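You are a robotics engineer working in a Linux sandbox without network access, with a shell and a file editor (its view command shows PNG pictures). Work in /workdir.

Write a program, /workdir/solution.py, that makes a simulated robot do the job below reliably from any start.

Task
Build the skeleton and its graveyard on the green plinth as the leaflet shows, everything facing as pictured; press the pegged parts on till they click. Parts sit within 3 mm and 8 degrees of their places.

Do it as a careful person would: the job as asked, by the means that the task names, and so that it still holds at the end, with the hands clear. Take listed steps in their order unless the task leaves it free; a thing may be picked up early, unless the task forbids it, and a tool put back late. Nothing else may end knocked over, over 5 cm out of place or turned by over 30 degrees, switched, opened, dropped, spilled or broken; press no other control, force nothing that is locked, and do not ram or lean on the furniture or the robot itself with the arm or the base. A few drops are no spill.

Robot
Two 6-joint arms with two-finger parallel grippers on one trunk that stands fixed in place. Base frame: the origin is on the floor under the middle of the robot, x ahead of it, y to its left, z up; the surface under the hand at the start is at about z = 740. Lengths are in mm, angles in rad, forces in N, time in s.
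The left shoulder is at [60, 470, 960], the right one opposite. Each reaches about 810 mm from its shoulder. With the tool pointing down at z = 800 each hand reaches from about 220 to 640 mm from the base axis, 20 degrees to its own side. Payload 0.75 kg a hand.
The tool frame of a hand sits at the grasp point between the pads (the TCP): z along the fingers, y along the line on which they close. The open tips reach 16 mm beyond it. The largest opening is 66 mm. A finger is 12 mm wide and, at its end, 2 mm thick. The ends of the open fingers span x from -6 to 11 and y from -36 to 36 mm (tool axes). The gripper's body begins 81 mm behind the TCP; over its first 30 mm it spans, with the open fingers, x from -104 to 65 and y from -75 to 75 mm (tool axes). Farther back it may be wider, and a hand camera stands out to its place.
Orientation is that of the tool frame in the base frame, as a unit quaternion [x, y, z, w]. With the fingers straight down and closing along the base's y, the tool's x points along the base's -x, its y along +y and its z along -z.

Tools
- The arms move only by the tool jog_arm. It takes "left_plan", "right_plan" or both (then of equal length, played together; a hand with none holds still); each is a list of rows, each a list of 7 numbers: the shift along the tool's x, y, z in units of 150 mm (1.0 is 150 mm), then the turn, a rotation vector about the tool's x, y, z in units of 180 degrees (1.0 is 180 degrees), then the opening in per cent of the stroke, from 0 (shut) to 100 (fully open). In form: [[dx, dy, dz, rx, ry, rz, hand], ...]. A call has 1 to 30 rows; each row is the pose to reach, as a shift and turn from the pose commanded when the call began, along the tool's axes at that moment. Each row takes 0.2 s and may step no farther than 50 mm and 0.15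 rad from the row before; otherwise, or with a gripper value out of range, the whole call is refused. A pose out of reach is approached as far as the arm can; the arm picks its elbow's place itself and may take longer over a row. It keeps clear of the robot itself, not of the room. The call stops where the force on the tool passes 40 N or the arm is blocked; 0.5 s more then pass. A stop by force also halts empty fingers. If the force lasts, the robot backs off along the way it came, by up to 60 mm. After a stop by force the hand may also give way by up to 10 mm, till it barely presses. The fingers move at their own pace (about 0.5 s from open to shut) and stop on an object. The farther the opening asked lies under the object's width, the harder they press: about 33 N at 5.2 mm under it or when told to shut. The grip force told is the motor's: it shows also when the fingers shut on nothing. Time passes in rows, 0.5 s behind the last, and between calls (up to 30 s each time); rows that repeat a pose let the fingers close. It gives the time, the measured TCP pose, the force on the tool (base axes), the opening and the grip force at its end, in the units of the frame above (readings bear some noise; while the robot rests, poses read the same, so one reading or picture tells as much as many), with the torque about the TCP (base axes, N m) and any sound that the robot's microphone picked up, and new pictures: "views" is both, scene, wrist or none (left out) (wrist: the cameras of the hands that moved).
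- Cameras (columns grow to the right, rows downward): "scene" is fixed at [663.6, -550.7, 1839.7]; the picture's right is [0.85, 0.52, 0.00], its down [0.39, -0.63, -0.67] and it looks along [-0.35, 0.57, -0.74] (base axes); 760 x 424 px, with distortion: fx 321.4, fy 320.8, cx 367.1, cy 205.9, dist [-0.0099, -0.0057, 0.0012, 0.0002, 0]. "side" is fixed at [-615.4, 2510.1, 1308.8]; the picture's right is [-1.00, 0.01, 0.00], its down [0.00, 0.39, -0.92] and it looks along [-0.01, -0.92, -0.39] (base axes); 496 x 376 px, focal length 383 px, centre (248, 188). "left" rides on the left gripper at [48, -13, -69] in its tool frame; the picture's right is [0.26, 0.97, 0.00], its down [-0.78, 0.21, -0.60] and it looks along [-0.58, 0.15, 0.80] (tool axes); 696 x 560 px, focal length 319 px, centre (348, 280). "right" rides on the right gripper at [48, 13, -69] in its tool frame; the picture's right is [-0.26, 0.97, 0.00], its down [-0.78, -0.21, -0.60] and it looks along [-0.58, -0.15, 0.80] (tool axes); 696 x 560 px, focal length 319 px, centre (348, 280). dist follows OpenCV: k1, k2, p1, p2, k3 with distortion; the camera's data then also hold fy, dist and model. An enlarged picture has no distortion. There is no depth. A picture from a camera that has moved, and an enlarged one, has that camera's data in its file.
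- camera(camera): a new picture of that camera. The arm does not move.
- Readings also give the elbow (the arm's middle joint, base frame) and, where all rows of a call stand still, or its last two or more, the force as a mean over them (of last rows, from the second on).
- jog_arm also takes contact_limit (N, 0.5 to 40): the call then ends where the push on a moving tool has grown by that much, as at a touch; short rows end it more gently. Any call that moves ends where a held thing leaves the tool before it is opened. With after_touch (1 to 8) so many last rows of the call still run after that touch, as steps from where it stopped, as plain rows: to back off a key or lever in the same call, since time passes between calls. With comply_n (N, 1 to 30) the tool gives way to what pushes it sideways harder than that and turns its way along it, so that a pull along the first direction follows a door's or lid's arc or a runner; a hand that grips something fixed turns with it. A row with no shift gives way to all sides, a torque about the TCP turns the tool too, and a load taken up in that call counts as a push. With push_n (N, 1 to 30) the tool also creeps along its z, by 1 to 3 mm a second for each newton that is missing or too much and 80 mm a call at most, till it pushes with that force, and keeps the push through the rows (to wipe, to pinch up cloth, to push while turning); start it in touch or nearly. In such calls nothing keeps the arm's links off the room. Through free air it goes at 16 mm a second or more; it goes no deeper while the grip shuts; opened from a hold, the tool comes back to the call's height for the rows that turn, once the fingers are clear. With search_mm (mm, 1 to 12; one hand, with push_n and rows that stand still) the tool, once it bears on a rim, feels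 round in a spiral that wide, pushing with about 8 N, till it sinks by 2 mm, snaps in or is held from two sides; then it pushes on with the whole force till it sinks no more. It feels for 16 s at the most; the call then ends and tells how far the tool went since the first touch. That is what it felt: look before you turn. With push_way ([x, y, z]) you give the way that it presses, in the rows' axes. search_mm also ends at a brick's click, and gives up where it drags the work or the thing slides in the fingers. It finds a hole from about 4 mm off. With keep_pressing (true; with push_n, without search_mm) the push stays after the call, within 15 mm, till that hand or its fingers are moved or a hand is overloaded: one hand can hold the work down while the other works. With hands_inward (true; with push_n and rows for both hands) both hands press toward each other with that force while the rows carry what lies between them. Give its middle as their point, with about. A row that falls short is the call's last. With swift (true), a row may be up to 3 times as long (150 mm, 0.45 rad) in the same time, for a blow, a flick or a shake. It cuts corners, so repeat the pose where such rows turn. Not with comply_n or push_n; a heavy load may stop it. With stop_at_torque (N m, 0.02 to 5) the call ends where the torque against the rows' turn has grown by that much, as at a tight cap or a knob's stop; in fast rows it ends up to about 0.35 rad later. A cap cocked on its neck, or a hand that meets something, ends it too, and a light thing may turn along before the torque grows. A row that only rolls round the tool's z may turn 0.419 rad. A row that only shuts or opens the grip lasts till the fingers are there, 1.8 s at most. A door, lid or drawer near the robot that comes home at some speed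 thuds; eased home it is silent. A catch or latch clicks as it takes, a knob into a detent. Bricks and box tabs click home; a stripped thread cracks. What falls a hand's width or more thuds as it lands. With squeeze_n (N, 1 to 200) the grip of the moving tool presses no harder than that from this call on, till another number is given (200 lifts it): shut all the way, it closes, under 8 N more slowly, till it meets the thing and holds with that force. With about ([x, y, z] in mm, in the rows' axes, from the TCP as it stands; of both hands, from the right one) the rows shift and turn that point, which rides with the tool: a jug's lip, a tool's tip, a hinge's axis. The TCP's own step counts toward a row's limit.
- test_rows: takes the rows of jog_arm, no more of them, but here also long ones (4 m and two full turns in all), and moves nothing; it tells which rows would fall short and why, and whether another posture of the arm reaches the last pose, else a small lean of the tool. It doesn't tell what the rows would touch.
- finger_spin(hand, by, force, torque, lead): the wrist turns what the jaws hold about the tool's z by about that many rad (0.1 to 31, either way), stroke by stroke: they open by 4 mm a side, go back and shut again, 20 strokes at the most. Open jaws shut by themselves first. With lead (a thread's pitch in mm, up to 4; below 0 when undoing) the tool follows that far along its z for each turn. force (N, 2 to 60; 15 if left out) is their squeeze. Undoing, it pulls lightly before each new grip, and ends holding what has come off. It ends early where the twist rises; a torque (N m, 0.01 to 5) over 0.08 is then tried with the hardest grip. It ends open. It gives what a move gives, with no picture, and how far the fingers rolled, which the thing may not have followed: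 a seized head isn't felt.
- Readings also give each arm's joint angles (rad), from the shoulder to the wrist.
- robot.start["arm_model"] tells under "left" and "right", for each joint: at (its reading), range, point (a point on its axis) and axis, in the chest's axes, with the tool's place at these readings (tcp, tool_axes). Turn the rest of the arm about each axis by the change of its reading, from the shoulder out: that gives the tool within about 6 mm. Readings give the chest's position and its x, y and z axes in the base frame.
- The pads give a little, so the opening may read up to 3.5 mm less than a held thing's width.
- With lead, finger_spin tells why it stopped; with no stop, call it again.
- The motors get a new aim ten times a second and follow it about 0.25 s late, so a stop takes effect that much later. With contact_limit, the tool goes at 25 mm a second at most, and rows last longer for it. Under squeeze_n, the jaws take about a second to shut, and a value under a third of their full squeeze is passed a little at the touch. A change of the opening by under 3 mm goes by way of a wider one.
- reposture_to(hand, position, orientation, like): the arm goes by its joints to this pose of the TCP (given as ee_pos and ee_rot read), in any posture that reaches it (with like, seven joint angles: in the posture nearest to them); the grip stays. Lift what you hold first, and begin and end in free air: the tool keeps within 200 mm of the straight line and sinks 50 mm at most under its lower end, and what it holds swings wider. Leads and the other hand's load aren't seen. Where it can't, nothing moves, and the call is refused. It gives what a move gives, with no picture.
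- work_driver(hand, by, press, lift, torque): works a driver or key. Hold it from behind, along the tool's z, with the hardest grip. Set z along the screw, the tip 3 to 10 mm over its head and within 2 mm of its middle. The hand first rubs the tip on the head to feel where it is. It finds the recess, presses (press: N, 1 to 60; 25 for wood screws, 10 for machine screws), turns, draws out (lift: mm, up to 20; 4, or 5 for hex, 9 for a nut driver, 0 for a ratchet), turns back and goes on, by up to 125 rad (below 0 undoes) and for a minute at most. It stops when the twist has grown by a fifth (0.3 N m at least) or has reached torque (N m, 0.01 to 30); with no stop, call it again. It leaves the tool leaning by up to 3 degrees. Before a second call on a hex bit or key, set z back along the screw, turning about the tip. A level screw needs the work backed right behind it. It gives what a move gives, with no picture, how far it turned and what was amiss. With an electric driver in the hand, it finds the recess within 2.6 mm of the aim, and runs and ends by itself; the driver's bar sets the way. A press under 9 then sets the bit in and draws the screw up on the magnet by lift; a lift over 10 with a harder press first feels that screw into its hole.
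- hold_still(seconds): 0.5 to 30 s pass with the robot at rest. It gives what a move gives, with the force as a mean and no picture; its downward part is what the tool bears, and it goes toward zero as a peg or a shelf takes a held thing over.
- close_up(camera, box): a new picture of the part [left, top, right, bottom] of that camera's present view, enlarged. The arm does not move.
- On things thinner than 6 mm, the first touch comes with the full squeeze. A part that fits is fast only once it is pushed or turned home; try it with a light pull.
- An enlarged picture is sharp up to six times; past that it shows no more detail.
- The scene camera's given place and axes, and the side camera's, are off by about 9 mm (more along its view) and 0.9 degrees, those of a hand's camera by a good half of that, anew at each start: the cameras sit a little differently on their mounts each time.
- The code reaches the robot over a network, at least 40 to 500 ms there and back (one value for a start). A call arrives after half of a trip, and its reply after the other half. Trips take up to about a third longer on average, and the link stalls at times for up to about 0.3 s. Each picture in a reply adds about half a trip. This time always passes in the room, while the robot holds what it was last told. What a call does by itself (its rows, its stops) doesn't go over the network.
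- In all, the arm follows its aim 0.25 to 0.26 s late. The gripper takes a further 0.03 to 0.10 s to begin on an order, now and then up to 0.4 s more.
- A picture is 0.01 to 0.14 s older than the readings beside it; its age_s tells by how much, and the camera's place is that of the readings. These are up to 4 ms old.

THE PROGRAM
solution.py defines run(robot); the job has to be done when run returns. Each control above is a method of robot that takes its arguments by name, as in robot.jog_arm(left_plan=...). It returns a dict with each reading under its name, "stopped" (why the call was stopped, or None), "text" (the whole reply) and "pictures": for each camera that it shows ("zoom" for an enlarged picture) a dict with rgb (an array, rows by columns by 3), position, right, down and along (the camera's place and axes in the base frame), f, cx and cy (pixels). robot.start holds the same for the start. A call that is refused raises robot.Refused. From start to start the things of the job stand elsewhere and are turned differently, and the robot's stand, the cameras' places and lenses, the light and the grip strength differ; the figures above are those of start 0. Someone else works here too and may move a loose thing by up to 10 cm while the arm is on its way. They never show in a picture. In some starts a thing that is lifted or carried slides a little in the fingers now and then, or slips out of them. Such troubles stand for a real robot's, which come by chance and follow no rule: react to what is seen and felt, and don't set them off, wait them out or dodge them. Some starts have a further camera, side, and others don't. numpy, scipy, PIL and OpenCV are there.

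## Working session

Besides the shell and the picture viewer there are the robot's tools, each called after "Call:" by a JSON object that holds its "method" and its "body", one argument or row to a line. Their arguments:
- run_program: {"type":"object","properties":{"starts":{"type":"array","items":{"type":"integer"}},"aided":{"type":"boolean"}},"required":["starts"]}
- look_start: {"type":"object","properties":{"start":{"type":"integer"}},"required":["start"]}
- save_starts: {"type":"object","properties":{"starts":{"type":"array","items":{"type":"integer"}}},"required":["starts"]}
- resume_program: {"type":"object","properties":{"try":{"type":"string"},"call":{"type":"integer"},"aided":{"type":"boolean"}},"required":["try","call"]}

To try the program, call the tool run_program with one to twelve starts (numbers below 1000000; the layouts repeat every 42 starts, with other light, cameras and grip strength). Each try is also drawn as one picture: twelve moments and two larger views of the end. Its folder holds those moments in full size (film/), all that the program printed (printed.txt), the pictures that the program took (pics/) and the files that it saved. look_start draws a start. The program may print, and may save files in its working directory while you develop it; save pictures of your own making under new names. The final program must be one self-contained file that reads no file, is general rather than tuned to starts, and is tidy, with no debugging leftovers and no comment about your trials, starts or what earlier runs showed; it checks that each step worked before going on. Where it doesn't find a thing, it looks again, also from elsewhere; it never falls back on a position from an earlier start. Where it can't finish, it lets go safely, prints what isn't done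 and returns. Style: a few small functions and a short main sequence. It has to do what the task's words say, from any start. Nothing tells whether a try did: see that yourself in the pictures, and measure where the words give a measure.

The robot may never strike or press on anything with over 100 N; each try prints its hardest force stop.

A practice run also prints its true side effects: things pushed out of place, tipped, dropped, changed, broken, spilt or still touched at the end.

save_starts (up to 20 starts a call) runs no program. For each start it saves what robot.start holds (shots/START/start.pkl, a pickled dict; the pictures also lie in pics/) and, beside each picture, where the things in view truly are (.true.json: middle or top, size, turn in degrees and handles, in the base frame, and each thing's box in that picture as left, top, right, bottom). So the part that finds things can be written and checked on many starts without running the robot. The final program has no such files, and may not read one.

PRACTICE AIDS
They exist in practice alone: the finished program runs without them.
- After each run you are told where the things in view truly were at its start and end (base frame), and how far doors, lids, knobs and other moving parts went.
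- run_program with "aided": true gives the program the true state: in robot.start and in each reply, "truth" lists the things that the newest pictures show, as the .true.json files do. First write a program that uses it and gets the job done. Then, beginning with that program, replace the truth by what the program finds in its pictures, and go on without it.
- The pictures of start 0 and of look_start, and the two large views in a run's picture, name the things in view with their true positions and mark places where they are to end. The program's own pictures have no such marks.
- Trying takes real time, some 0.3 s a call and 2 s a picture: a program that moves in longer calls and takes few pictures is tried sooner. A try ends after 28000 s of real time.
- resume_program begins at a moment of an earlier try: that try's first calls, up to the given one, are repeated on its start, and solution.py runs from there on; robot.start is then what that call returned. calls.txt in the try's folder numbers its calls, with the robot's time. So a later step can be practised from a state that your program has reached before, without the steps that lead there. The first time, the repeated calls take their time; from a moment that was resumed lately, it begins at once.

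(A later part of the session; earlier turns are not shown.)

Call:
{"method": "run_program", "body": {
  "starts": [5,6,7,8,9,10,11,12,13,14],
  "aided": true
}}

```text
start 5: the program ran to its end; ended at 1176 s after 634 calls; force stops 0; side effects: sk pumpkin is still touched; picture: runs/034_start5/film.png
truly, at the start (base frame, mm): graveyard plinth middle [518.0, 32.0, 771.0], turned 1.0 degrees; gravestone middle [536.0, -110.0, 776.0], turned -90.0 degrees; grave cross middle [536.0, -186.0, 779.0], turned -90.0 degrees; picket fence middle [481.0, -110.0, 766.0], turned -90.0 degrees; picket fence middle [481.0, -186.0, 766.0], turned -90.0 degrees; toy candle middle [438.0, -148.0, 770.0], turned -90.0 degrees; leg bone middle [514.0, 319.0, 767.0], turned 180.0 degrees; arm bone middle [515.0, 243.0, 768.0], turned 180.0 degrees; leg bone middle [514.0, 281.0, 767.0], turned 180.0 degrees; arm bone middle [515.0, 205.0, 768.0], turned 180.0 degrees; grinning pumpkin middle [584.0, -135.0, 755.0], turned 175.0 degrees; raven middle [347.0, 16.0, 757.0], turned -103.0 degrees; pelvis middle [356.0, 173.0, 753.0], turned 115.0 degrees; backbone middle [509.0, 381.0, 758.0], turned -164.0 degrees; ribcage middle [395.0, 333.0, 765.0], turned 97.0 degrees; grinning skull middle [579.0, 157.0, 773.0], turned 22.0 degrees
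truly, at the end (base frame, mm): graveyard plinth middle [296.0, 5.0, 771.0], turned -88.0 degrees; gravestone middle [391.0, 85.0, 744.0], turned -51.0 degrees; grave cross middle [340.0, -60.0, 780.0], turned -88.0 degrees; picket fence middle [326.0, 150.0, 743.0], turned -144.0 degrees; picket fence middle [246.0, -62.0, 767.0], turned -89.0 degrees; toy candle middle [291.0, -61.0, 771.0], turned -179.0 degrees; leg bone middle [514.0, 319.0, 767.0], turned 180.0 degrees; arm bone middle [515.0, 243.0, 768.0], turned 180.0 degrees; leg bone middle [514.0, 281.0, 767.0], turned 180.0 degrees; arm bone middle [515.0, 205.0, 768.0], turned 180.0 degrees; grinning pumpkin middle [275.0, 48.0, 798.0], turned -88.0 degrees; raven middle [277.0, 185.0, 747.0], turned 15.0 degrees; pelvis middle [357.0, 173.0, 753.0], turned 116.0 degrees; backbone middle [509.0, 381.0, 758.0], turned -164.0 degrees; ribcage middle [395.0, 333.0, 765.0], turned 97.0 degrees; grinning skull middle [579.0, 157.0, 773.0], turned 22.0 degrees
FAILED Trouble('something held the arm back')
left 11 real 1533

start 6: the program ran to its end; ended at 1074 s after 600 calls; force stops 0; side effects: none; picture: runs/034_start6/film.png
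truly, at the start (base frame, mm): graveyard plinth middle [451.0, -143.0, 771.0], turned -90.0 degrees; gravestone middle [536.0, -310.0, 776.0], turned -90.0 degrees; grave cross middle [536.0, -386.0, 779.0], turned -90.0 degrees; picket fence middle [481.0, -310.0, 766.0], turned -90.0 degrees; picket fence middle [481.0, -386.0, 766.0], turned -90.0 degrees; toy candle middle [438.0, -348.0, 770.0], turned -90.0 degrees; leg bone middle [514.0, 119.0, 767.0], turned 180.0 degrees; arm bone middle [515.0, 43.0, 768.0], turned 180.0 degrees; leg bone middle [514.0, 81.0, 767.0], turned 180.0 degrees; arm bone middle [515.0, 5.0, 768.0], turned 180.0 degrees; grinning pumpkin middle [295.0, -235.0, 755.0], turned 32.0 degrees; raven middle [589.0, -453.0, 757.0], turned -5.0 degrees; pelvis middle [347.0, -152.0, 753.0], turned 89.0 degrees; backbone middle [553.0, -107.0, 758.0], turned -12.0 degrees; ribcage middle [295.0, 158.0, 765.0], turned 156.0 degrees; grinning skull middle [432.0, 39.0, 773.0], turned 28.0 degrees
truly, at the end (base frame, mm): graveyard plinth middle [305.0, -12.0, 771.0], turned -91.0 degrees; gravestone middle [348.0, 54.0, 777.0], turned -91.0 degrees; grave cross middle [346.0, -78.0, 780.0], turned -90.0 degrees; picket fence middle [254.0, 55.0, 767.0], turned 89.0 degrees; picket fence middle [251.0, -77.0, 767.0], turned -91.0 degrees; toy candle middle [298.0, -78.0, 771.0], turned -180.0 degrees; leg bone middle [514.0, 119.0, 767.0], turned 180.0 degrees; arm bone middle [515.0, 43.0, 768.0], turned 180.0 degrees; leg bone middle [514.0, 81.0, 767.0], turned 180.0 degrees; arm bone middle [515.0, 5.0, 768.0], turned 180.0 degrees; grinning pumpkin middle [300.0, 54.0, 768.0], turned -91.0 degrees; raven middle [348.0, 50.0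, 822.0], turned -92.0 degrees; pelvis middle [347.0, -152.0, 753.0], turned 89.0 degrees; backbone middle [553.0, -107.0, 758.0], turned -12.0 degrees; ribcage middle [295.0, 158.0, 765.0], turned 156.0 degrees; grinning skull middle [432.0, 39.0, 773.0], turned 28.0 degrees
FAILED Refused('it found no way there; nothing moved')
left 9 real 1398

start 7: the program ran to its end; ended at 1970 s after 909 calls; force stops 0; side effects: sk leg1 is still touched; picture: runs/034_start7/film.png
truly, at the start (base frame, mm): graveyard plinth middle [518.0, -120.0, 771.0], turned 10.0 degrees; gravestone middle [536.0, -260.0, 776.0], turned -90.0 degrees; grave cross middle [536.0, -336.0, 779.0], turned -90.0 degrees; picket fence middle [481.0, -260.0, 766.0], turned -90.0 degrees; picket fence middle [481.0, -336.0, 766.0], turned -90.0 degrees; toy candle middle [438.0, -298.0, 770.0], turned -90.0 degrees; leg bone middle [514.0, 169.0, 767.0], turned 180.0 degrees; arm bone middle [515.0, 93.0, 768.0], turned 180.0 degrees; leg bone middle [514.0, 131.0, 767.0], turned 180.0 degrees; arm bone middle [515.0, 55.0, 768.0], turned 180.0 degrees; grinning pumpkin middle [266.0, -348.0, 755.0], turned 83.0 degrees; raven middle [542.0, 7.0, 757.0], turned 74.0 degrees; pelvis middle [280.0, 215.0, 753.0], turned 76.0 degrees; backbone middle [600.0, 68.0, 758.0], turned -179.0 degrees; ribcage middle [322.0, 121.0, 765.0], turned -168.0 degrees; grinning skull middle [367.0, -62.0, 773.0], turned -147.0 degrees
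truly, at the end (base frame, mm): graveyard plinth middle [304.0, -12.0, 771.0], turned -90.0 degrees; gravestone middle [346.0, 54.0, 777.0], turned -90.0 degrees; grave cross middle [346.0, -78.0, 780.0], turned -90.0 degrees; picket fence middle [252.0, 54.0, 767.0], turned 90.0 degrees; picket fence middle [252.0, -78.0, 767.0], turned -90.0 degrees; toy candle middle [298.0, -78.0, 771.0], turned 178.0 degrees; leg bone middle [514.0, 169.0, 767.0], turned 180.0 degrees; arm bone middle [515.0, 93.0, 768.0], turned 180.0 degrees; leg bone middle [297.0, 5.0, 813.0], turned -176.0 degrees; arm bone middle [515.0, 55.0, 768.0], turned 180.0 degrees; grinning pumpkin middle [298.0, 54.0, 768.0], turned -90.0 degrees; raven middle [346.0, 51.0, 822.0], turned -91.0 degrees; pelvis middle [330.0, -12.0, 807.0], turned -90.0 degrees; backbone middle [600.0, 68.0, 758.0], turned -179.0 degrees; ribcage middle [410.0, 158.0, 765.0], turned -180.0 degrees; grinning skull middle [347.0, -171.0, 773.0], turned 0.0 degrees
FAILED Trouble('the leg would not go in')
left 8 real 2491

start 8: the program ran to its end; ended at 512 s after 278 calls; force stops 0; side effects: none; picture: runs/034_start8/film.png
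truly, at the start (base frame, mm): graveyard plinth middle [401.0, -143.0, 771.0], turned -90.0 degrees; gravestone middle [486.0, -310.0, 776.0], turned -90.0 degrees; grave cross middle [486.0, -386.0, 779.0], turned -90.0 degrees; picket fence middle [431.0, -310.0, 766.0], turned -90.0 degrees; picket fence middle [431.0, -386.0, 766.0], turned -90.0 degrees; toy candle middle [388.0, -348.0, 770.0], turned -90.0 degrees; leg bone middle [464.0, 119.0, 767.0], turned 180.0 degrees; arm bone middle [465.0, 43.0, 768.0], turned 180.0 degrees; leg bone middle [464.0, 81.0, 767.0], turned -180.0 degrees; arm bone middle [465.0, 5.0, 768.0], turned 180.0 degrees; grinning pumpkin middle [325.0, -415.0, 755.0], turned 142.0 degrees; raven middle [282.0, -234.0, 757.0], turned 166.0 degrees; backbone middle [356.0, 74.0, 758.0], turned -123.0 degrees; ribcage middle [272.0, 6.0, 765.0], turned 66.0 degrees; grinning skull middle [511.0, -54.0, 773.0], turned -165.0 degrees; top hat middle [536.0, -500.0, 753.0], turned 27.0 degrees
truly, at the end (base frame, mm): graveyard plinth middle [401.0, -143.0, 771.0], turned -90.0 degrees; gravestone middle [486.0, -310.0, 776.0], turned -90.0 degrees; grave cross middle [486.0, -386.0, 779.0], turned -90.0 degrees; picket fence middle [431.0, -310.0, 766.0], turned -90.0 degrees; picket fence middle [431.0, -386.0, 766.0], turned -90.0 degrees; toy candle middle [388.0, -348.0, 770.0], turned -90.0 degrees; leg bone middle [464.0, 119.0, 767.0], turned 180.0 degrees; arm bone middle [465.0, 43.0, 768.0], turned 180.0 degrees; leg bone middle [464.0, 81.0, 767.0], turned -180.0 degrees; arm bone middle [465.0, 5.0, 768.0], turned 180.0 degrees; grinning pumpkin middle [325.0, -415.0, 755.0], turned 142.0 degrees; raven middle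 [282.0, -234.0, 757.0], turned 166.0 degrees; pelvis middle [237.0, -90.0, 753.0], turned -11.0 degrees; backbone middle [359.0, 132.0, 758.0], turned -91.0 degrees; ribcage middle [279.0, -168.0, 765.0], turned 0.0 degrees; grinning skull middle [511.0, -54.0, 773.0], turned -165.0 degrees
FAILED Lost(pelvis)
left 16 real 711

start 9: the program ran to its end; ended at 969 s after 554 calls; force stops 0; side effects: none; picture: runs/034_start9/film.png
truly, at the start (base frame, mm): graveyard plinth middle [443.0, -93.0, 771.0], turned -25.0 degrees; gravestone middle [486.0, -260.0, 776.0], turned -90.0 degrees; grave cross middle [486.0, -336.0, 779.0], turned -90.0 degrees; picket fence middle [431.0, -260.0, 766.0], turned -90.0 degrees; picket fence middle [431.0, -336.0, 766.0], turned -90.0 degrees; toy candle middle [388.0, -298.0, 770.0], turned -90.0 degrees; leg bone middle [464.0, 169.0, 767.0], turned 180.0 degrees; arm bone middle [465.0, 93.0, 768.0], turned 180.0 degrees; leg bone middle [464.0, 131.0, 767.0], turned 180.0 degrees; arm bone middle [465.0, 55.0, 768.0], turned 180.0 degrees; grinning pumpkin middle [592.0, -378.0, 755.0], turned 115.0 degrees; raven middle [551.0, -272.0, 757.0], turned -140.0 degrees; pelvis middle [374.0, 163.0, 753.0], turned -29.0 degrees; backbone middle [539.0, 96.0, 758.0], turned -35.0 degrees; ribcage middle [273.0, -7.0, 765.0], turned 56.0 degrees; grinning skull middle [371.0, 69.0, 773.0], turned 138.0 degrees
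truly, at the end (base frame, mm): graveyard plinth middle [306.0, -9.0, 771.0], turned -89.0 degrees; gravestone middle [346.0, 58.0, 777.0], turned -89.0 degrees; grave cross middle [350.0, -74.0, 780.0], turned -89.0 degrees; picket fence middle [252.0, 56.0, 767.0], turned 91.0 degrees; picket fence middle [255.0, -76.0, 767.0], turned -89.0 degrees; toy candle middle [301.0, -75.0, 771.0], turned -176.0 degrees; leg bone middle [464.0, 169.0, 767.0], turned 180.0 degrees; arm bone middle [465.0, 93.0, 768.0], turned 180.0 degrees; leg bone middle [464.0, 131.0, 767.0], turned 180.0 degrees; arm bone middle [465.0, 55.0, 768.0], turned 180.0 degrees; grinning pumpkin middle [592.0, -378.0, 755.0], turned 115.0 degrees; raven middle [551.0, -272.0, 757.0], turned -140.0 degrees; pelvis middle [374.0, 163.0, 753.0], turned -29.0 degrees; backbone middle [539.0, 96.0, 758.0], turned -35.0 degrees; ribcage middle [280.0, -300.0, 765.0], turned 46.0 degrees; grinning skull middle [276.0, 160.0, 773.0], turned 0.0 degrees
FAILED Trouble('no hand can move the pumpkin')
left 11 real 1265

start 10: the program ran to its end; ended at 2161 s after 1229 calls; force stops 0; side effects: none; picture: runs/034_start10/film.png
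truly, at the start (base frame, mm): graveyard plinth middle [506.0, -23.0, 771.0], turned -95.0 degrees; gravestone middle [536.0, -210.0, 776.0], turned -90.0 degrees; grave cross middle [536.0, -286.0, 779.0], turned -90.0 degrees; picket fence middle [481.0, -210.0, 766.0], turned -90.0 degrees; picket fence middle [481.0, -286.0, 766.0], turned -90.0 degrees; toy candle middle [438.0, -248.0, 770.0], turned -90.0 degrees; leg bone middle [514.0, 219.0, 767.0], turned 180.0 degrees; arm bone middle [515.0, 143.0, 768.0], turned 180.0 degrees; leg bone middle [514.0, 181.0, 767.0], turned 180.0 degrees; arm bone middle [515.0, 105.0, 768.0], turned 180.0 degrees; grinning pumpkin middle [289.0, -299.0, 755.0], turned 119.0 degrees; raven middle [423.0, -171.0, 757.0], turned -128.0 degrees; pelvis middle [396.0, 185.0, 753.0], turned 52.0 degrees; backbone middle [349.0, -23.0, 758.0], turned -116.0 degrees; ribcage middle [468.0, 271.0, 765.0], turned 158.0 degrees; grinning skull middle [381.0, 75.0, 773.0], turned 83.0 degrees
truly, at the end (base frame, mm): graveyard plinth middle [304.0, 4.0, 771.0], turned -91.0 degrees; gravestone middle [347.0, 70.0, 777.0], turned -91.0 degrees; grave cross middle [346.0, -62.0, 780.0], turned -91.0 degrees; picket fence middle [253.0, 71.0, 767.0], turned 89.0 degrees; picket fence middle [252.0, -61.0, 767.0], turned -91.0 degrees; toy candle middle [298.0, -62.0, 771.0], turned -179.0 degrees; leg bone middle [283.0, -11.0, 781.0], turned -180.0 degrees; arm bone middle [304.0, -30.0, 869.0], turned 180.0 degrees; leg bone middle [283.0, 20.0, 781.0], turned 179.0 degrees; arm bone middle [305.0, 39.0, 869.0], turned 180.0 degrees; grinning pumpkin middle [299.0, 70.0, 768.0], turned -90.0 degrees; raven middle [347.0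, 67.0, 822.0], turned -91.0 degrees; pelvis middle [330.0, 4.0, 807.0], turned -91.0 degrees; ribcage middle [330.0, 4.0, 865.0], turned 90.0 degrees; grinning skull middle [331.0, 4.0, 917.0], turned -90.0 degrees; top hat middle [332.0, 4.0, 956.0], turned 30.0 degrees
left 0 real 2945

start 11: the program ran to its end; ended at 2069 s after 1185 calls; force stops 0; side effects: none; picture: runs/034_start11/film.png
truly, at the start (base frame, mm): graveyard plinth middle [442.0, -68.0, 771.0], turned -27.0 degrees; gravestone middle [486.0, -260.0, 776.0], turned -90.0 degrees; grave cross middle [486.0, -336.0, 779.0], turned -90.0 degrees; picket fence middle [431.0, -260.0, 766.0], turned -90.0 degrees; picket fence middle [431.0, -336.0, 766.0], turned -90.0 degrees; toy candle middle [388.0, -298.0, 770.0], turned -90.0 degrees; leg bone middle [464.0, 169.0, 767.0], turned 180.0 degrees; arm bone middle [465.0, 93.0, 768.0], turned 180.0 degrees; leg bone middle [464.0, 131.0, 767.0], turned 180.0 degrees; arm bone middle [465.0, 55.0, 768.0], turned 180.0 degrees; grinning pumpkin middle [289.0, -355.0, 755.0], turned 166.0 degrees; pelvis middle [285.0, -54.0, 753.0], turned -38.0 degrees; backbone middle [466.0, 219.0, 758.0], turned -117.0 degrees; ribcage middle [289.0, 203.0, 765.0], turned -107.0 degrees; grinning skull middle [351.0, 101.0, 773.0], turned 13.0 degrees; top hat middle [529.0, -399.0, 753.0], turned 178.0 degrees
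truly, at the end (base frame, mm): graveyard plinth middle [304.0, 10.0, 771.0], turned -89.0 degrees; gravestone middle [346.0, 77.0, 777.0], turned -89.0 degrees; grave cross middle [347.0, -55.0, 780.0], turned -89.0 degrees; picket fence middle [251.0, 76.0, 767.0], turned 91.0 degrees; picket fence middle [253.0, -56.0, 767.0], turned -89.0 degrees; toy candle middle [299.0, -56.0, 771.0], turned -179.0 degrees; leg bone middle [283.0, -5.0, 781.0], turned -179.0 degrees; arm bone middle [305.0, -24.0, 869.0], turned -179.0 degrees; leg bone middle [282.0, 25.0, 781.0], turned -179.0 degrees; arm bone middle [304.0, 44.0, 869.0], turned -179.0 degrees; grinning pumpkin middle [297.0, 76.0, 768.0], turned -90.0 degrees; raven middle [346.0, 74.0, 822.0], turned -89.0 degrees; pelvis middle [330.0, 11.0, 807.0], turned -89.0 degrees; backbone middle [330.0, 11.0, 829.0], turned -179.0 degrees; ribcage middle [330.0, 11.0, 865.0], turned 91.0 degrees; grinning skull middle [331.0, 11.0, 917.0], turned -89.0 degrees
left 0 real 2664

start 12: the program ran to its end; ended at 2330 s after 1326 calls; force stops 0; side effects: none; picture: runs/034_start12/film.png
truly, at the start (base frame, mm): graveyard plinth middle [512.0, -76.0, 771.0], turned 175.0 degrees; gravestone middle [586.0, -210.0, 776.0], turned -90.0 degrees; grave cross middle [586.0, -286.0, 779.0], turned -90.0 degrees; picket fence middle [531.0, -210.0, 766.0], turned -90.0 degrees; picket fence middle [531.0, -286.0, 766.0], turned -90.0 degrees; toy candle middle [488.0, -248.0, 770.0], turned -90.0 degrees; leg bone middle [564.0, 219.0, 767.0], turned 180.0 degrees; arm bone middle [565.0, 143.0, 768.0], turned 180.0 degrees; leg bone middle [564.0, 181.0, 767.0], turned 180.0 degrees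; arm bone middle [565.0, 105.0, 768.0], turned 180.0 degrees; grinning pumpkin middle [352.0, -282.0, 755.0], turned -179.0 degrees; raven middle [300.0, -133.0, 757.0], turned -161.0 degrees; pelvis middle [448.0, 172.0, 753.0], turned -33.0 degrees; backbone middle [616.0, 313.0, 758.0], turned 114.0 degrees; ribcage middle [454.0, 259.0, 765.0], turned 77.0 degrees; grinning skull middle [417.0, -221.0, 773.0], turned -123.0 degrees
truly, at the end (base frame, mm): graveyard plinth middle [333.0, -2.0, 771.0], turned -89.0 degrees; gravestone middle [375.0, 65.0, 777.0], turned -89.0 degrees; grave cross middle [377.0, -68.0, 780.0], turned -89.0 degrees; picket fence middle [280.0, 63.0, 767.0], turned -89.0 degrees; picket fence middle [282.0, -69.0, 767.0], turned -89.0 degrees; toy candle middle [328.0, -69.0, 771.0], turned -178.0 degrees; leg bone middle [312.0, -17.0, 781.0], turned 180.0 degrees; arm bone middle [334.0, -36.0, 869.0], turned -179.0 degrees; leg bone middle [311.0, 13.0, 781.0], turned -179.0 degrees; arm bone middle [333.0, 32.0, 869.0], turned -179.0 degrees; grinning pumpkin middle [326.0, 64.0, 768.0], turned -90.0 degrees; raven middle [375.0, 62.0, 822.0], turned -91.0 degrees; pelvis middle [359.0, -2.0, 807.0], turned 90.0 degrees; backbone middle [359.0, -2.0, 829.0], turned 90.0 degrees; ribcage middle [359.0, -2.0, 865.0], turned 91.0 degrees; grinning skull middle [360.0, -2.0, 917.0], turned -88.0 degrees
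left 0 real 3124

start 13: the program ran to its end; ended at 2055 s after 1128 calls; force stops 0; side effects: none; picture: runs/034_start13/film.png
truly, at the start (base frame, mm): graveyard plinth middle [394.0, -99.0, 771.0], turned 85.0 degrees; gravestone middle [486.0, -260.0, 776.0], turned -90.0 degrees; grave cross middle [486.0, -336.0, 779.0], turned -90.0 degrees; picket fence middle [431.0, -260.0, 766.0], turned -90.0 degrees; picket fence middle [431.0, -336.0, 766.0], turned -90.0 degrees; toy candle middle [388.0, -298.0, 770.0], turned -90.0 degrees; leg bone middle [464.0, 169.0, 767.0], turned 180.0 degrees; arm bone middle [465.0, 93.0, 768.0], turned 180.0 degrees; leg bone middle [464.0, 131.0, 767.0], turned 180.0 degrees; arm bone middle [465.0, 55.0, 768.0], turned 180.0 degrees; grinning pumpkin middle [546.0, -393.0, 755.0], turned 149.0 degrees; raven middle [213.0, -282.0, 757.0], turned -20.0 degrees; pelvis middle [244.0, 187.0, 753.0], turned 156.0 degrees; backbone middle [404.0, 243.0, 758.0], turned -85.0 degrees; ribcage middle [336.0, 100.0, 765.0], turned 16.0 degrees; grinning skull middle [521.0, -44.0, 773.0], turned -174.0 degrees
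truly, at the end (base frame, mm): graveyard plinth middle [305.0, -6.0, 771.0], turned -91.0 degrees; gravestone middle [348.0, 59.0, 777.0], turned -91.0 degrees; grave cross middle [346.0, -73.0, 780.0], turned -91.0 degrees; picket fence middle [254.0, 61.0, 767.0], turned 89.0 degrees; picket fence middle [252.0, -72.0, 767.0], turned -91.0 degrees; toy candle middle [298.0, -73.0, 771.0], turned -178.0 degrees; leg bone middle [283.0, -21.0, 781.0], turned 179.0 degrees; arm bone middle [305.0, -40.0, 869.0], turned 179.0 degrees; leg bone middle [283.0, 9.0, 781.0], turned 179.0 degrees; arm bone middle [306.0, 28.0, 869.0], turned 179.0 degrees; grinning pumpkin middle [300.0, 60.0, 768.0], turned -88.0 degrees; raven middle [348.0, 56.0, 822.0], turned -92.0 degrees; pelvis middle [331.0, -7.0, 807.0], turned 89.0 degrees; backbone middle [331.0, -7.0, 829.0], turned 179.0 degrees; ribcage middle [331.0, -7.0, 865.0], turned -91.0 degrees; grinning skull middle [331.0, -7.0, 917.0], turned -91.0 degrees
left 0 real 2853

start 14: the program ran to its end; ended at 169 s after 99 calls; force stops 0; side effects: none; picture: runs/034_start14/film.png
truly, at the start (base frame, mm): graveyard plinth middle [457.0, -106.0, 771.0], turned -104.0 degrees; gravestone middle [536.0, -260.0, 776.0], turned -90.0 degrees; grave cross middle [536.0, -336.0, 779.0], turned -90.0 degrees; picket fence middle [481.0, -260.0, 766.0], turned -90.0 degrees; picket fence middle [481.0, -336.0, 766.0], turned -90.0 degrees; toy candle middle [438.0, -298.0, 770.0], turned -90.0 degrees; leg bone middle [514.0, 169.0, 767.0], turned 180.0 degrees; arm bone middle [515.0, 93.0, 768.0], turned 180.0 degrees; leg bone middle [514.0, 131.0, 767.0], turned 180.0 degrees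; arm bone middle [515.0, 55.0, 768.0], turned 180.0 degrees; grinning pumpkin middle [314.0, -201.0, 755.0], turned 176.0 degrees; raven middle [294.0, -393.0, 757.0], turned 46.0 degrees; pelvis middle [342.0, 116.0, 753.0], turned 86.0 degrees; backbone middle [344.0, 168.0, 758.0], turned -1.0 degrees; ribcage middle [274.0, 214.0, 765.0], turned 66.0 degrees; grinning skull middle [405.0, 52.0, 773.0], turned 126.0 degrees
truly, at the end (base frame, mm): graveyard plinth middle [457.0, -106.0, 771.0], turned -104.0 degrees; gravestone middle [536.0, -260.0, 776.0], turned -90.0 degrees; grave cross middle [536.0, -336.0, 779.0], turned -90.0 degrees; picket fence middle [481.0, -260.0, 766.0], turned -90.0 degrees; picket fence middle [481.0, -336.0, 766.0], turned -90.0 degrees; toy candle middle [438.0, -298.0, 770.0], turned -90.0 degrees; leg bone middle [514.0, 169.0, 767.0], turned 180.0 degrees; arm bone middle [515.0, 93.0, 768.0], turned 180.0 degrees; leg bone middle [514.0, 131.0, 767.0], turned 180.0 degrees; arm bone middle [515.0, 55.0, 768.0], turned 180.0 degrees; grinning pumpkin middle [314.0, -201.0, 755.0], turned 176.0 degrees; raven middle [294.0, -393.0, 757.0], turned 46.0 degrees; pelvis middle [342.0, 116.0, 753.0], turned 86.0 degrees; backbone middle [344.0, 168.0, 758.0], turned -1.0 degrees; ribcage middle [274.0, 214.0, 765.0], turned 66.0 degrees; grinning skull middle [405.0, 52.0, 773.0], turned 126.0 degrees
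FAILED Trouble('the left camera does not make out the plinth')
left 16 real 141
```

```bash
cd /workdir; cat src/a_geo.py src/b_models.py src/c_vision.py
```

```text
from copy import copy
from heapq import heappop, heappush
from itertools import chain, count, islice, product

import cv2
import numpy as np
from numpy import radians as rad
from numpy.linalg import inv, norm
from scipy.spatial import ConvexHull
from scipy.spatial.distance import cdist
from scipy.spatial.transform import Rotation

TABLE = 740.0
X, Y, Z = np.eye(3)


class Trouble(Exception):
    """A step did not go as planned."""


class Lost(Trouble):
    """A thing is not where it was thought to be."""


# ---------------------------------------------------------------- poses (4 x 4 matrices)

def pose(shift=(0, 0, 0), turn=(0, 0, 0)):
    T = np.eye(4)
    T[:3, :3] = cv2.Rodrigues(np.array(turn, float))[0]
    T[:3, 3] = shift
    return T


def flat(x, y, z, yaw=0.0):
    return pose((x, y, z), Z * yaw)


def twist(T):
    return np.r_[T[:3, 3], Rotation.from_matrix(T[:3, :3]).as_rotvec()]


def nudged(T, step):
    return T @ pose(step[:3], step[3:6])


def apply(T, points):
    return np.asarray(points) @ T[:3, :3].T + T[:3, 3]


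def unit(v):
    return v / norm(v, axis=-1, keepdims=True)


def heading(T):
    return np.arctan2(T[1, 0] - T[0, 1], T[0, 0] + T[1, 1])


def level(T):
    return flat(*T[:2, 3], TABLE, heading(T))


def raised(T, height):
    return pose(Z * height) @ T


DOWN = pose(turn=Y * np.pi)


# ---------------------------------------------------------------- shapes made of convex solids

def box(x, y, z0, z1, at=(0, 0)):
    corners = ((-1, -1), (1, -1), (1, 1), (-1, 1))
    return np.array([[at[0] + i * x / 2, at[1] + j * y / 2, z] for z in (z0, z1) for i, j in corners], float)


def ring(r, z, at=(0, 0), n=24):
    a = np.arange(n) * 2 * np.pi / n
    return np.c_[np.c_[np.cos(a), np.sin(a)] * r + at, np.full(n, z)]


def drum(r0, r1, z0, z1, at=(0, 0), n=24):
    return np.r_[ring(r0, z0, at, n), ring(r1, z1, at, n)]


def disc(radii, z, edge):
    """A round or oval disc with a rounded edge."""
    return np.concatenate([ring(np.array(radii) - edge * (1 - np.cos(a)), z + edge * np.sin(a), n=28)
                           for a in rad([-80, -40, 0, 40, 80])])


def peg(width, z0, z1, at=(0, 0), bevel=1.4):
    return np.r_[box(width, width, z0, z1 - bevel, at), box(width - 2 * bevel, width - 2 * bevel, z1, z1, at)]


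def tab(x, y, depth):
    return np.r_[box(x, y, 1 - depth, 1), rim(x - 2, y - 2, -depth)]


def block(x, y, z0, z1, at=(0, 0), r=2.0):
    """A box with rounded upright edges."""
    return np.concatenate([drum(r, r, z0, z1, corner[:2], 12) for corner in rim(x - 2 * r, y - 2 * r, 0, at)])


def ball(centre, radii, lean=0.0):
    n = int(np.clip(40 * np.max(radii) ** 0.7, 40, 320))
    k = np.arange(n) + 0.5
    z = 1 - 2 * k / n
    s = np.sqrt(1 - z * z)
    sphere = np.c_[s * np.cos(2.39996 * k), s * np.sin(2.39996 * k), z] * (1 + 2 / n)
    return apply(pose(centre, Y * rad(lean)), sphere * radii)


def rod(a, b, r, r1=None):
    return np.r_[ball(a, r), ball(b, r1 or r)]


def bone(*joints):
    """A piece of a flat-sided bone round the circles (x, z, radius)."""
    return np.concatenate([ball((x, 0, z), r) for x, z, r in joints]).clip([-99, -4, -99], [99, 4, 99])


def plate(half, thickness, at=(0, 0)):
    """A flat solid from the right half of its outline in x and z."""
    return np.array([[at[0] + s * x, at[1] + t * thickness / 2, z] for x, z in half for s in (-1, 1) for t in (-1, 1)])


def spun(solid, count):
    return [apply(pose(turn=Z * 2 * np.pi * k / count), solid) for k in range(count)]


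def mirrored(*solids):
    return [V * [s, 1, 1] for V in solids for s in (1, -1)]


def rim(x, y, z, at=(0, 0)):
    return box(x, y, z, z, at)[:4]


class Shape:
    """Convex solids, and the rims of holes in their tops, with points sampled along all edges."""

    def __init__(self, solids, rims=(), step=1.5):
        self.solids, self.rims, self.planes, edges = solids, rims, [], []
        self.corners = np.concatenate([*solids, *rims])
        first = 0
        for k, V in enumerate(solids):
            hull = ConvexHull(V)
            faces = hull.equations
            self.planes.append(faces[np.unique(faces.round(5), axis=0, return_index=True)[1]])
            for f, (ends, beside) in enumerate(zip(hull.simplices + first, hull.neighbors)):
                edges += [[ends[i - 1], ends[i - 2], k, *faces[f, :3], *faces[g, :3]] for i, g in enumerate(beside)
                          if g > f and faces[f, :3] @ faces[g, :3] < 0.99999]
            first += len(V)
        for loop in rims:
            out = unit(np.cross(loop, np.roll(loop, -1, axis=0)).sum(0))
            edges += [[first + i, first + (i + 1) % len(loop), -1, *out, *out] for i in range(len(loop))]
            first += len(loop)
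        edges = np.array(edges)
        start, end = self.corners[edges[:, :2].astype(int).T]
        length = norm(end - start, axis=1)
        count = np.ceil(length / step).astype(int)
        i = np.repeat(np.arange(len(count)), count)
        along = np.concatenate([(np.arange(n) + 0.5) / n for n in count])[:, None]
        self.idx, self.t = edges[i, :2].astype(int), along  # DEV
        self.points, self.tangents = start[i] + along * (end - start)[i], unit(end - start)[i]
        self.lengths, self.owner, self.sides = (length / count)[i], edges[i, 2], edges[i, 3:].reshape(-1, 2, 3)
        self.sharp = (self.sides.prod(1).sum(1) < 0.72) | (self.owner < 0)
        self.some = self.points[np.searchsorted(np.cumsum(self.lengths), np.linspace(0, self.lengths.sum(), 250, endpoint=False))]
        self.low, self.high = self.corners.min(0), self.corners.max(0)
        self.middle, self.radius = (self.low + self.high) / 2, norm(self.high - self.low) / 2
        self.bounds = [((V.min(0) + V.max(0)) / 2, norm(np.ptp(V, axis=0)) / 2) for V in solids]

    def hides(self, points, eye, margin=-0.05, owner=-1):
        """Which of the points the shape hides from the eye."""
        hidden, rays = np.zeros(len(points), bool), eye - points
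        ways = unit(rays)
        for k, (faces, (centre, radius)) in enumerate(zip(self.planes, self.bounds)):
            to = centre - points
            near = (to * to).sum(1) - (to * ways).sum(1) ** 2 < (radius + margin + 1) ** 2
            i = np.flatnonzero(near & ~hidden & (owner != k))
            rate = rays[i] @ faces[:, :3].T + 1e-9
            t = (margin - points[i] @ faces[:, :3].T - faces[:, 3]) / rate
            hidden[i] = np.where(rate < 0, t, 0).max(1, initial=0) < np.where(rate > 0, t, 1).min(1, initial=1)
        return hidden

    def visible(self, eye):
        """The edge points that show from the eye, and how clearly: soft outlines before the shape itself are faint."""
        facing = np.einsum('nsk,nk->ns', self.sides, eye - self.points) > 0
        i = np.flatnonzero((facing[:, 0] != facing[:, 1]) | (facing[:, 0] & self.sharp))
        i = i[~self.hides(self.points[i], eye, owner=self.owner[i])]
        faint = ~self.sharp[i] & self.hides(self.points[i], 2 * self.points[i] - eye, owner=self.owner[i])
        return i, np.where(faint, 0.3, 1)

    def distance(self, points):
        """About how far the points lie outside the shape."""
        return np.min([(points @ faces[:, :3].T + faces[:, 3]).max(1) for faces in self.planes], axis=0)


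class Thing:
    """A shape at a pose in the base frame."""

    def __init__(self, shape, T):
        self.shape, self.T = shape, T

    @property
    def middle(self):
        return apply(self.T, self.shape.middle)

    @property
    def corners(self):
        return apply(self.T, self.shape.corners)


def joined(things, T):
    """The things as one shape, in the frame T."""
    solids, rims = ([apply(inv(T) @ thing.T, V) for thing in things for V in getattr(thing.shape, kind)] for kind in ('solids', 'rims'))
    return Shape(solids, rims, step=2.5)


def gap(points, things, limit=30.0):
    """How near the points come to any of the things, if nearer than the limit."""
    low, high = points.min(0), points.max(0)
    for thing in things:
        if norm(thing.middle - thing.middle.clip(low, high)) < thing.shape.radius + limit:
            local = apply(inv(thing.T), points)
            near = local[((local > thing.shape.low - limit) & (local < thing.shape.high + limit)).all(1)]
            limit = thing.shape.distance(near).min(initial=limit)
            if limit < 0:
                break
    return limit


# ---------------------------------------------------------------- the kit

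TOMB = 53.3
TAB = tab(23.4, 5.4, 9)
SHAPES = dict(
    plinth=Shape([np.r_[box(190, 114, 0, 13), box(174, 130, 0, 13)], box(71.4, 49, 13, 17.2, (0, 19)), box(65.7, 44.9, 16, 43, (0, 19)),
                  box(68.1, 46.1, 43, TOMB, (0, 19)), peg(10, TOMB, 61.2, (0, 26)), peg(8, 13, 20.7, (-66, -6))],
                 [*mirrored(rim(24.2, 6.2, 13, (66, 42)), rim(24.2, 6.2, 13, (66, -52)), rim(6.2, 10.2, TOMB, (15, 5))),
                  ring(6.4, 13, (66, -6))], step=2.5),
    tray=Shape([box(130, 126, 0, 12)], step=3),
    rack=Shape([box(25, 145, 0, 40)], step=3),
    gravestone=Shape([plate([(19, 0), (19, 38.4), (16.1, 45.8), (7.7, 52)], 8), peg(5.3, 52, 58), TAB]),
    cross=Shape([box(30, 8, 0, 6.4), box(10.7, 8, 6.4, 63), box(38, 8, 38.8, 49.3),
                 apply(pose((0, 0, 44), X * np.pi / 2), drum(12, 12, -2.5, 2.5)), TAB]),
    fence=Shape([box(48, 6, 0, 5), box(48, 6, 22, 26), TAB,
                 *[plate([(2, 5), (2, 31), (0.2, 36)], 6, (x, 0)) for x in range(-20, 21, 10)]]),
    candle=Shape([drum(6, 6, -9, 32.2), ball((0, 0, 38.4), (2.9, 2.9, 6.4))]),
    hat=Shape([drum(18.8, 18.8, 0, 2.3), drum(12.2, 13.4, 2.3, 26), drum(12.8, 12.8, 2.3, 8.2)]),
    leg=Shape([bone((0, 5.4, 5.5)), bone((2, 5.5, 4.4), (34, 9, 3.8)), bone((34.4, 9.4, 5.3)), bone((37.6, 4.5, 4.9)),
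               bone((36.3, 4, 3.8), (40.4, -30, 3.3)), bone((40.5, -30.1, 4.3)), bone((41, -35.7, 4.4), (55.5, -36.8, 3.6)),
               tab(9.8, 5.7, 9.3)]),
    arm=Shape([bone((0, 5.9, 5.4)), bone((2, 5.8, 4.4), (11.9, 4.3, 4.3)), bone((13, 3.9, 5)), bone((12.9, 3, 3.8), (16.6, -30, 3.2)),
               bone((16.3, -30, 4.4)), bone((16, -29.9, 3.6), (42, -21.4, 2.8)), bone((42.6, -21.1, 4.3)), tab(7.9, 5.7, 10.6),
               *[bone((43.5, -20.5, 1.5), (x, z, 1.5)) for x, z in ((46, -11.4), (52.8, -14.3), (54.7, -18.7), (53.8, -23.1))]]),
    backbone=Shape([*[ball((0, 0, 3.6 + k * 7.6), (9.8, 9.8, 4.1)).clip([-99, -99, 0], [99, 99, 29.5]) for k in range(4)],
                    peg(8.1, 29, 36), drum(6.9, 6.9, 1, 28)]),
    pelvis=Shape([block(20, 18.3, 0, 17, r=3), peg(8, 17, 24),
                  *mirrored(ball((18.4, 0, 16.4), (7.8, 4.9, 10.8)), np.r_[ball((17.1, 0, 8.6), 3.6), ball((7.9, 0, 5.1), (4, 7.8, 4.8))])]),
    ribcage=Shape([drum(9.5, 9.5, 0, 44), peg(8.1, 44, 51), *mirrored(box(14.9, 14.9, 28.3, 41.7, (34, 0))),
                   *[rod((0, s * 11, 40.1), (u * 23.8, 0, 39.2), 3.1) for s in (1, -1) for u in (1, -1)],
                   *spun(rod((0, 12.8, 12.2), (0, 12, 38.3), 3.2), 2), disc((19.4, 14), 13.9, 2), disc((22.8, 16.3), 20.4, 2),
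                   disc((23.4, 16.5), 28, 2), disc((20.6, 14.6), 33.1, 2)], mirrored(rim(6.7, 8.6, 41.7, (34, 0)))),
    skull=Shape([drum(9.5, 9.5, 0, 25), ball((0, 0.3, 40.7), (19.7, 24.5, 19.7)).clip(None, 59.4),
                 np.r_[drum(4.6, 4.6, 59, 63.8, n=12), ring(3.3, 65.1, n=12)], drum(9, 9, 3.9, 13.8, (0, -17.1)),
                 ball((0, -13, 23.9), (14.8, 11, 11.1)),
                 *mirrored(rod((13.6, -18.3, 36.8), (2.2, -22.4, 35.4), 2.8), rod((15, -18.9, 23.5), (15.8, -2.1, 23.8), 2.6),
                           rod((12.7, -5.1, 20), (12.4, -7, 4.1), 2.4), rod((12.4, -7, 4.1), (2.7, -21.5, 3.7), 2.4))]),
    raven=Shape([drum(8, 8, 0, 6.8), ball((-1.1, 0, 16.6), (13.3, 7.7, 6.9), 45), ball((-6.9, 0, 28.9), 5.5),
                 rod((-11.9, 0, 28.8), (-18.9, 0, 28.3), 2, 0.4), rod((6.2, 0, 12.2), (15.6, 0, 9.1), 4.2, 2.1)]),
    pumpkin=Shape([*spun(ball((7.3, 0, 11), (9.5, 9.4, 11.1)), 8), drum(2.3, 2, 22, 29),
                   *mirrored(plate([(3.2, 13.2), (0.1, 18.2)], 8, (5.4, -12.2))), plate([(9, 8.8), (5.4, 5.4)], 8, (0, -12.3))]))
PLINTH = SHAPES['plinth']
TRAY, RACK = SHAPES['tray'], SHAPES['rack']  # DEV

FORWARD = -np.pi / 2
STEPS = [  # the part, what it goes on, and its seat there
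    ('fence', 'plinth', flat(-66, -52, 13)), ('fence', 'plinth', flat(66, -52, 13)), ('cross', 'plinth', flat(66, 42, 13)),
    ('gravestone', 'plinth', flat(-66, 42, 13)), ('candle', 'plinth', flat(66, -6, 13)), ('pumpkin', 'plinth', flat(-66, -6, 13)),
    ('raven', 'gravestone', flat(0, 0, 52)), ('pelvis', 'plinth', flat(0, 26, TOMB)), ('leg', 'plinth', flat(-15, 5, TOMB, FORWARD)),
    ('leg', 'plinth', flat(15, 5, TOMB, FORWARD)), ('backbone', 'pelvis', flat(0, 0, 17)), ('ribcage', 'backbone', flat(0, 0, 29)),
    ('arm', 'ribcage', flat(-34, 0, 41.7, FORWARD)), ('arm', 'ribcage', flat(34, 0, 41.7, FORWARD)),
    ('skull', 'ribcage', flat(0, 0, 44)), ('hat', 'skull', flat(0, 0, 59.4))]
PACKED = dict(  # what stands in the tray and hangs on the rack
    tray=[('gravestone', flat(50, 38, 12, FORWARD)), ('cross', flat(50, -38, 12, FORWARD)), ('candle', flat(-48, 0, 12)),
          *[('fence', flat(-5.5, y, 12, FORWARD)) for y in (38, -38)]],
    rack=[*[('arm', flat(-7.5, y, 40.8, np.pi) @ pose(turn=Y * rad(4))) for y in (-57, -19)],
          *[('leg', flat(-7.9, y, 40, np.pi)) for y in (19, 57)]])
PEGGED = ('pumpkin', 'raven', 'pelvis', 'backbone', 'ribcage', 'skull', 'hat')  # these stand about loose, and click on
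ALIKE = dict(fence=2, cross=2, candle=12, pelvis=2, backbone=4, ribcage=2, hat=12)  # turns that look the same
ENTRY = dict(fence=9, cross=9, gravestone=9, candle=9.5, pumpkin=7.5, raven=6, pelvis=8, leg=9.3, backbone=7, ribcage=7, arm=10.5,
             skull=7, hat=6)  # how far a part slides into its seat


class Part(Thing):
    """A thing of the kit; while it sits on a base, it goes where that goes."""

    def __init__(self, name, place=None, base=None):
        self.name, self.shape, self.place, self.base = name, SHAPES[name], place, base

    def __repr__(self):
        return self.name

    @property
    def T(self):
        return self.base.T @ self.place if self.base else self.place

    @property
    def stack(self):
        """The part and all that bears it."""
        return [self, *self.base.stack] if self.base else [self]

    def put(self, place, base=None):
        self.place, self.base = place, base

    def alike(self, T):
        count = ALIKE.get(self.name, 1)
        return [T @ pose(turn=Z * 2 * np.pi * k / count) for k in range(count)]

    def turned(self, T):
        """The pose T turned about the upright, in steps that are fine enough for a search."""
        span = 2 * np.pi / ALIKE.get(self.name, 1)
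        count = int(np.ceil(span * np.clip(self.shape.radius / 4, 5, 12)))
        return [flat(*T[:3, 3], yaw) @ pose(-T[:3, 3]) @ T for yaw in span * (np.arange(count) - count // 2) / count]


# ---------------------------------------------------------------- pictures

def camera_pose(picture):
    T = pose(picture['position'])
    T[:3, :3] = Rotation.from_matrix(np.c_[picture['right'], picture['down'], picture['along']]).as_matrix()
    return T


class View:
    """A picture, the camera's pose in the base frame, and the pixels that the fingers leave free."""

    def __init__(self, picture, camera):
        self.rgb, self.camera = picture['rgb'], camera
        self.f, self.centre = picture['f'], np.array([picture['cx'], picture['cy']]) - 0.5
        self.image = cv2.GaussianBlur(np.sqrt(self.rgb.astype('f') / 255 + 0.01), (0, 0), 0.7)
        self.free = np.zeros(self.rgb.shape[:2], np.uint8)
        self.free[3:-3, 3:-3] = 1
        self.maps = {}

    def project(self, points):
        """Pixels of points given in the camera's frame."""
        return self.centre + self.f * points[..., :2] / np.maximum(points[..., 2:], 1)

    def pixel(self, points):
        return self.project(apply(inv(self.camera), points))

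    def ground(self, pixels, z):
        """Where the rays through the pixels meet the height z."""
        rays = np.c_[(np.reshape(pixels, (-1, 2)) - self.centre) / self.f, np.ones(np.size(pixels) // 2)]
        rays = rays @ self.camera[:3, :3].T
        return self.camera[:3, 3] + rays * (z - self.camera[2, 3]) / np.minimum(rays[:, 2:], -0.01)

    def at(self, table, pixels, *more):
        u, v = np.moveaxis(np.clip(np.rint(pixels), 0, np.array(self.free.shape[::-1]) - 1).astype(int), -1, 0)
        return table[(v, u, *more)]

    def mask(self, solids, T, margin=0):
        """The pixels that the solids (at T in the camera's frame) cover."""
        mask = np.zeros_like(self.free)
        for V in solids:
            border = cv2.convexHull(np.int32(self.project(apply(T, V))))
            cv2.fillConvexPoly(mask, border, 1)
            cv2.polylines(mask, [border], True, 1, 2 * margin + 1)
        return mask > 0

    def covered(self, things, margin=0):
        return np.any([self.mask(t.shape.solids, inv(self.camera) @ t.T, margin) for t in things], axis=0)

    def edge_map(self, spread):
        """For 8 directions, how surely an edge of that direction lies within the spread of each pixel."""
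        if spread not in self.maps:
            dx, dy = (cv2.Sobel(self.image, -1, i, 1 - i, scale=1 / 8) for i in (1, 0))
            xx, xy, yy = (dx * dx).sum(2), (dx * dy).sum(2), (dy * dy).sum(2)
            strength, angle, layers = (xx + yy) / (xx + yy + 0.015 ** 2), np.arctan2(2 * xy, xx - yy), []
            for k in range(8):
                layer = strength * np.maximum(np.cos(angle - k * np.pi / 4), 0) ** 2
                layer = cv2.GaussianBlur(cv2.dilate(layer, np.ones((spread, spread))), (0, 0), spread / 2)
                layers.append(np.where(self.free, layer, 0.2))
            self.maps[spread] = np.dstack(layers)
        return self.maps[spread]

    def nearest_edges(self, pixels, normals, reach):
        """The likeliest edge along each normal: its distance and how clear it is."""
        steps, rows = np.arange(-reach - 2, reach + 3), np.arange(len(pixels))
        line = pixels[:, None] + normals[:, None] * steps[:, None]
        aside = (normals[:, ::-1] * [1, -1])[:, None]
        colours = sum(cv2.remap(self.image, (line + k * aside).astype('f'), None, cv2.INTER_LINEAR,
                                borderMode=cv2.BORDER_REPLICATE) for k in (-1.5, 0, 1.5))
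        slope = norm(colours[:, 2:] - colours[:, :-2], axis=2) / 6
        mid = slope[:, 1:-1]
        peaks = (mid >= slope[:, :-2]) & (mid >= slope[:, 2:]) & (self.at(self.free, line[:, 2:-2]) > 0)
        j = (peaks * mid / (mid + 0.03) * np.exp(-(steps[2:-2] / reach) ** 2)).argmax(1)
        a, b, c = slope[rows, j], slope[rows, j + 1], slope[rows, j + 2]
        distance = steps[j + 2] + np.clip((a - c) / 2 / np.minimum(a - 2 * b + c, -1e-9), -0.5, 0.5)
        return distance, peaks[rows, j] * b * b / (b * b + 0.012 ** 2)


class Fit:
    """A shape's pose in the base frame, the length of its edges in view (mm), and the share of them found (score)."""

    def __init__(self, T, score=0.0, length=0.0, information=None):
        self.T, self.score, self.length, self.information = T, score, length, information
        self.evidence = length * (score - 0.3) if length else -np.inf

    def noise(self, view, floor):
        """The covariance of the pose, with what the shape's own errors add, mostly along the line of sight."""
        ray = np.r_[apply(inv(self.T), view.camera[:3, 3]), 0, 0, 0]
        return inv(self.information + np.eye(6) * 1e-4) + np.diag(np.square(floor)) + np.outer(ray, ray) * 0.012 ** 2


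def outline(view, shape, T, others=()):
    """The visible edge points of the shape at T: index, pixel, normal in the picture and length in pixels."""
    eye, seen = view.camera[:3, 3], inv(view.camera) @ T
    i, weight = shape.visible(apply(inv(T), eye))
    way = unit(apply(T, shape.middle) - eye)
    for other in others:
        if norm(np.cross(other.middle - eye, way)) < other.shape.radius + shape.radius:
            shown = ~other.shape.hides(apply(inv(other.T) @ T, shape.points[i]), apply(inv(other.T), eye), 0.5)
            i, weight = i[shown], weight[shown]
    pixels = view.project(apply(seen, shape.points[i]))
    way = view.project(apply(seen, shape.points[i] + shape.tangents[i] * shape.lengths[i, None] / 10)) - pixels + 1e-9
    return i, pixels, unit(way)[:, ::-1] * [1, -1], weight * np.minimum(10 * norm(way, axis=1), 6)


def refine(view, shape, T, spread, others=(), reaches=(8, 5, 3, 3), prior=None):
    """Moves the shape till its edges lie on those in the picture; spread says how firmly the prior holds it."""
    prior = T if prior is None else prior
    hold = np.diag(np.array(spread, float) ** -2) if np.ndim(spread) == 1 else spread
    for reach in reaches:
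        i, pixels, normals, length = outline(view, shape, T, others)
        free = view.at(view.free, pixels) > 0
        if free.sum() < 8:
            return Fit(T)
        points, pixels, normals, length = shape.points[i[free]], pixels[free], normals[free], length[free]
        distance, clear = view.nearest_edges(pixels, normals, reach)
        edges = pixels + normals * distance[:, None]
        for scale in np.maximum(0.6, reach * np.array([0.5, 0.3, 0.2, 0.15])):
            seen = inv(view.camera) @ T
            P = apply(seen, points)
            miss = ((edges - view.project(P)) * normals).sum(1)
            pull = view.f / P[:, 2:] * np.c_[normals, -(normals * P[:, :2]).sum(1) / P[:, 2]] @ seen[:3, :3]
            J = np.c_[pull, np.cross(points, pull)]
            weight = clear * length / 30 / (scale + miss ** 2 / scale) ** 2
            information = J.T @ (J * weight[:, None])
            step = np.linalg.solve(information + hold, J.T @ (weight * miss) - hold @ twist(inv(prior) @ T))
            T = nudged(T, step)
    fit = Fit(T, np.average(clear / (1 + miss ** 2), weights=length), length @ P[:, 2] / view.f, information)
    fit.dev = dict(i=i[free], tgt=edges, n=normals, w=clear * length / 6, e=miss)  # DEV
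    return fit


def grid(radius, step, axes=(X, Y)):
    line = np.arange(-round(radius / step), round(radius / step) + 1) * step
    return np.stack(np.meshgrid(*[line] * len(axes)), -1).reshape(-1, len(axes)) @ np.array(axes)


def search(view, shape, guesses, radius, spread, others=(), axes=(X, Y), keep=4, blur=3):
    """Tries each guessed pose at all shifts within the radius, refines the best few and ranks them."""
    edges, ranked = view.edge_map(blur), []
    shifts = grid(radius, blur * norm(guesses[0][:3, 3] - view.camera[:3, 3]) / view.f, axes)
    for T in guesses:
        i, _, normals, length = outline(view, shape, T, others)
        if len(i):
            some = np.searchsorted(np.cumsum(length), np.linspace(0, length.sum(), 90, endpoint=False))
            way = np.rint(np.arctan2(normals[some, 1], normals[some, 0]) * 8 / np.pi).astype(int) % 8
            scores = view.at(edges, view.pixel(apply(T, shape.points[i[some]]) + shifts[:, None]), way).mean(1)
            for _ in range(-(-keep // len(guesses))):
                best = shifts[scores.argmax()]
                ranked.append(((scores.max() - 0.2) * length.sum(), pose(best) @ T))
                scores[norm(shifts - best, axis=1) < radius / 3] = 0
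    ranked.sort(key=lambda item: -item[0])
    reaches = (3 * blur, 2 * blur, 4, 3, 3)
    fits = [refine(view, shape, T, spread, others, reaches) for _, T in ranked[:keep]]
    return sorted(fits, key=lambda fit: -fit.evidence) or [Fit(guesses[0])]
```

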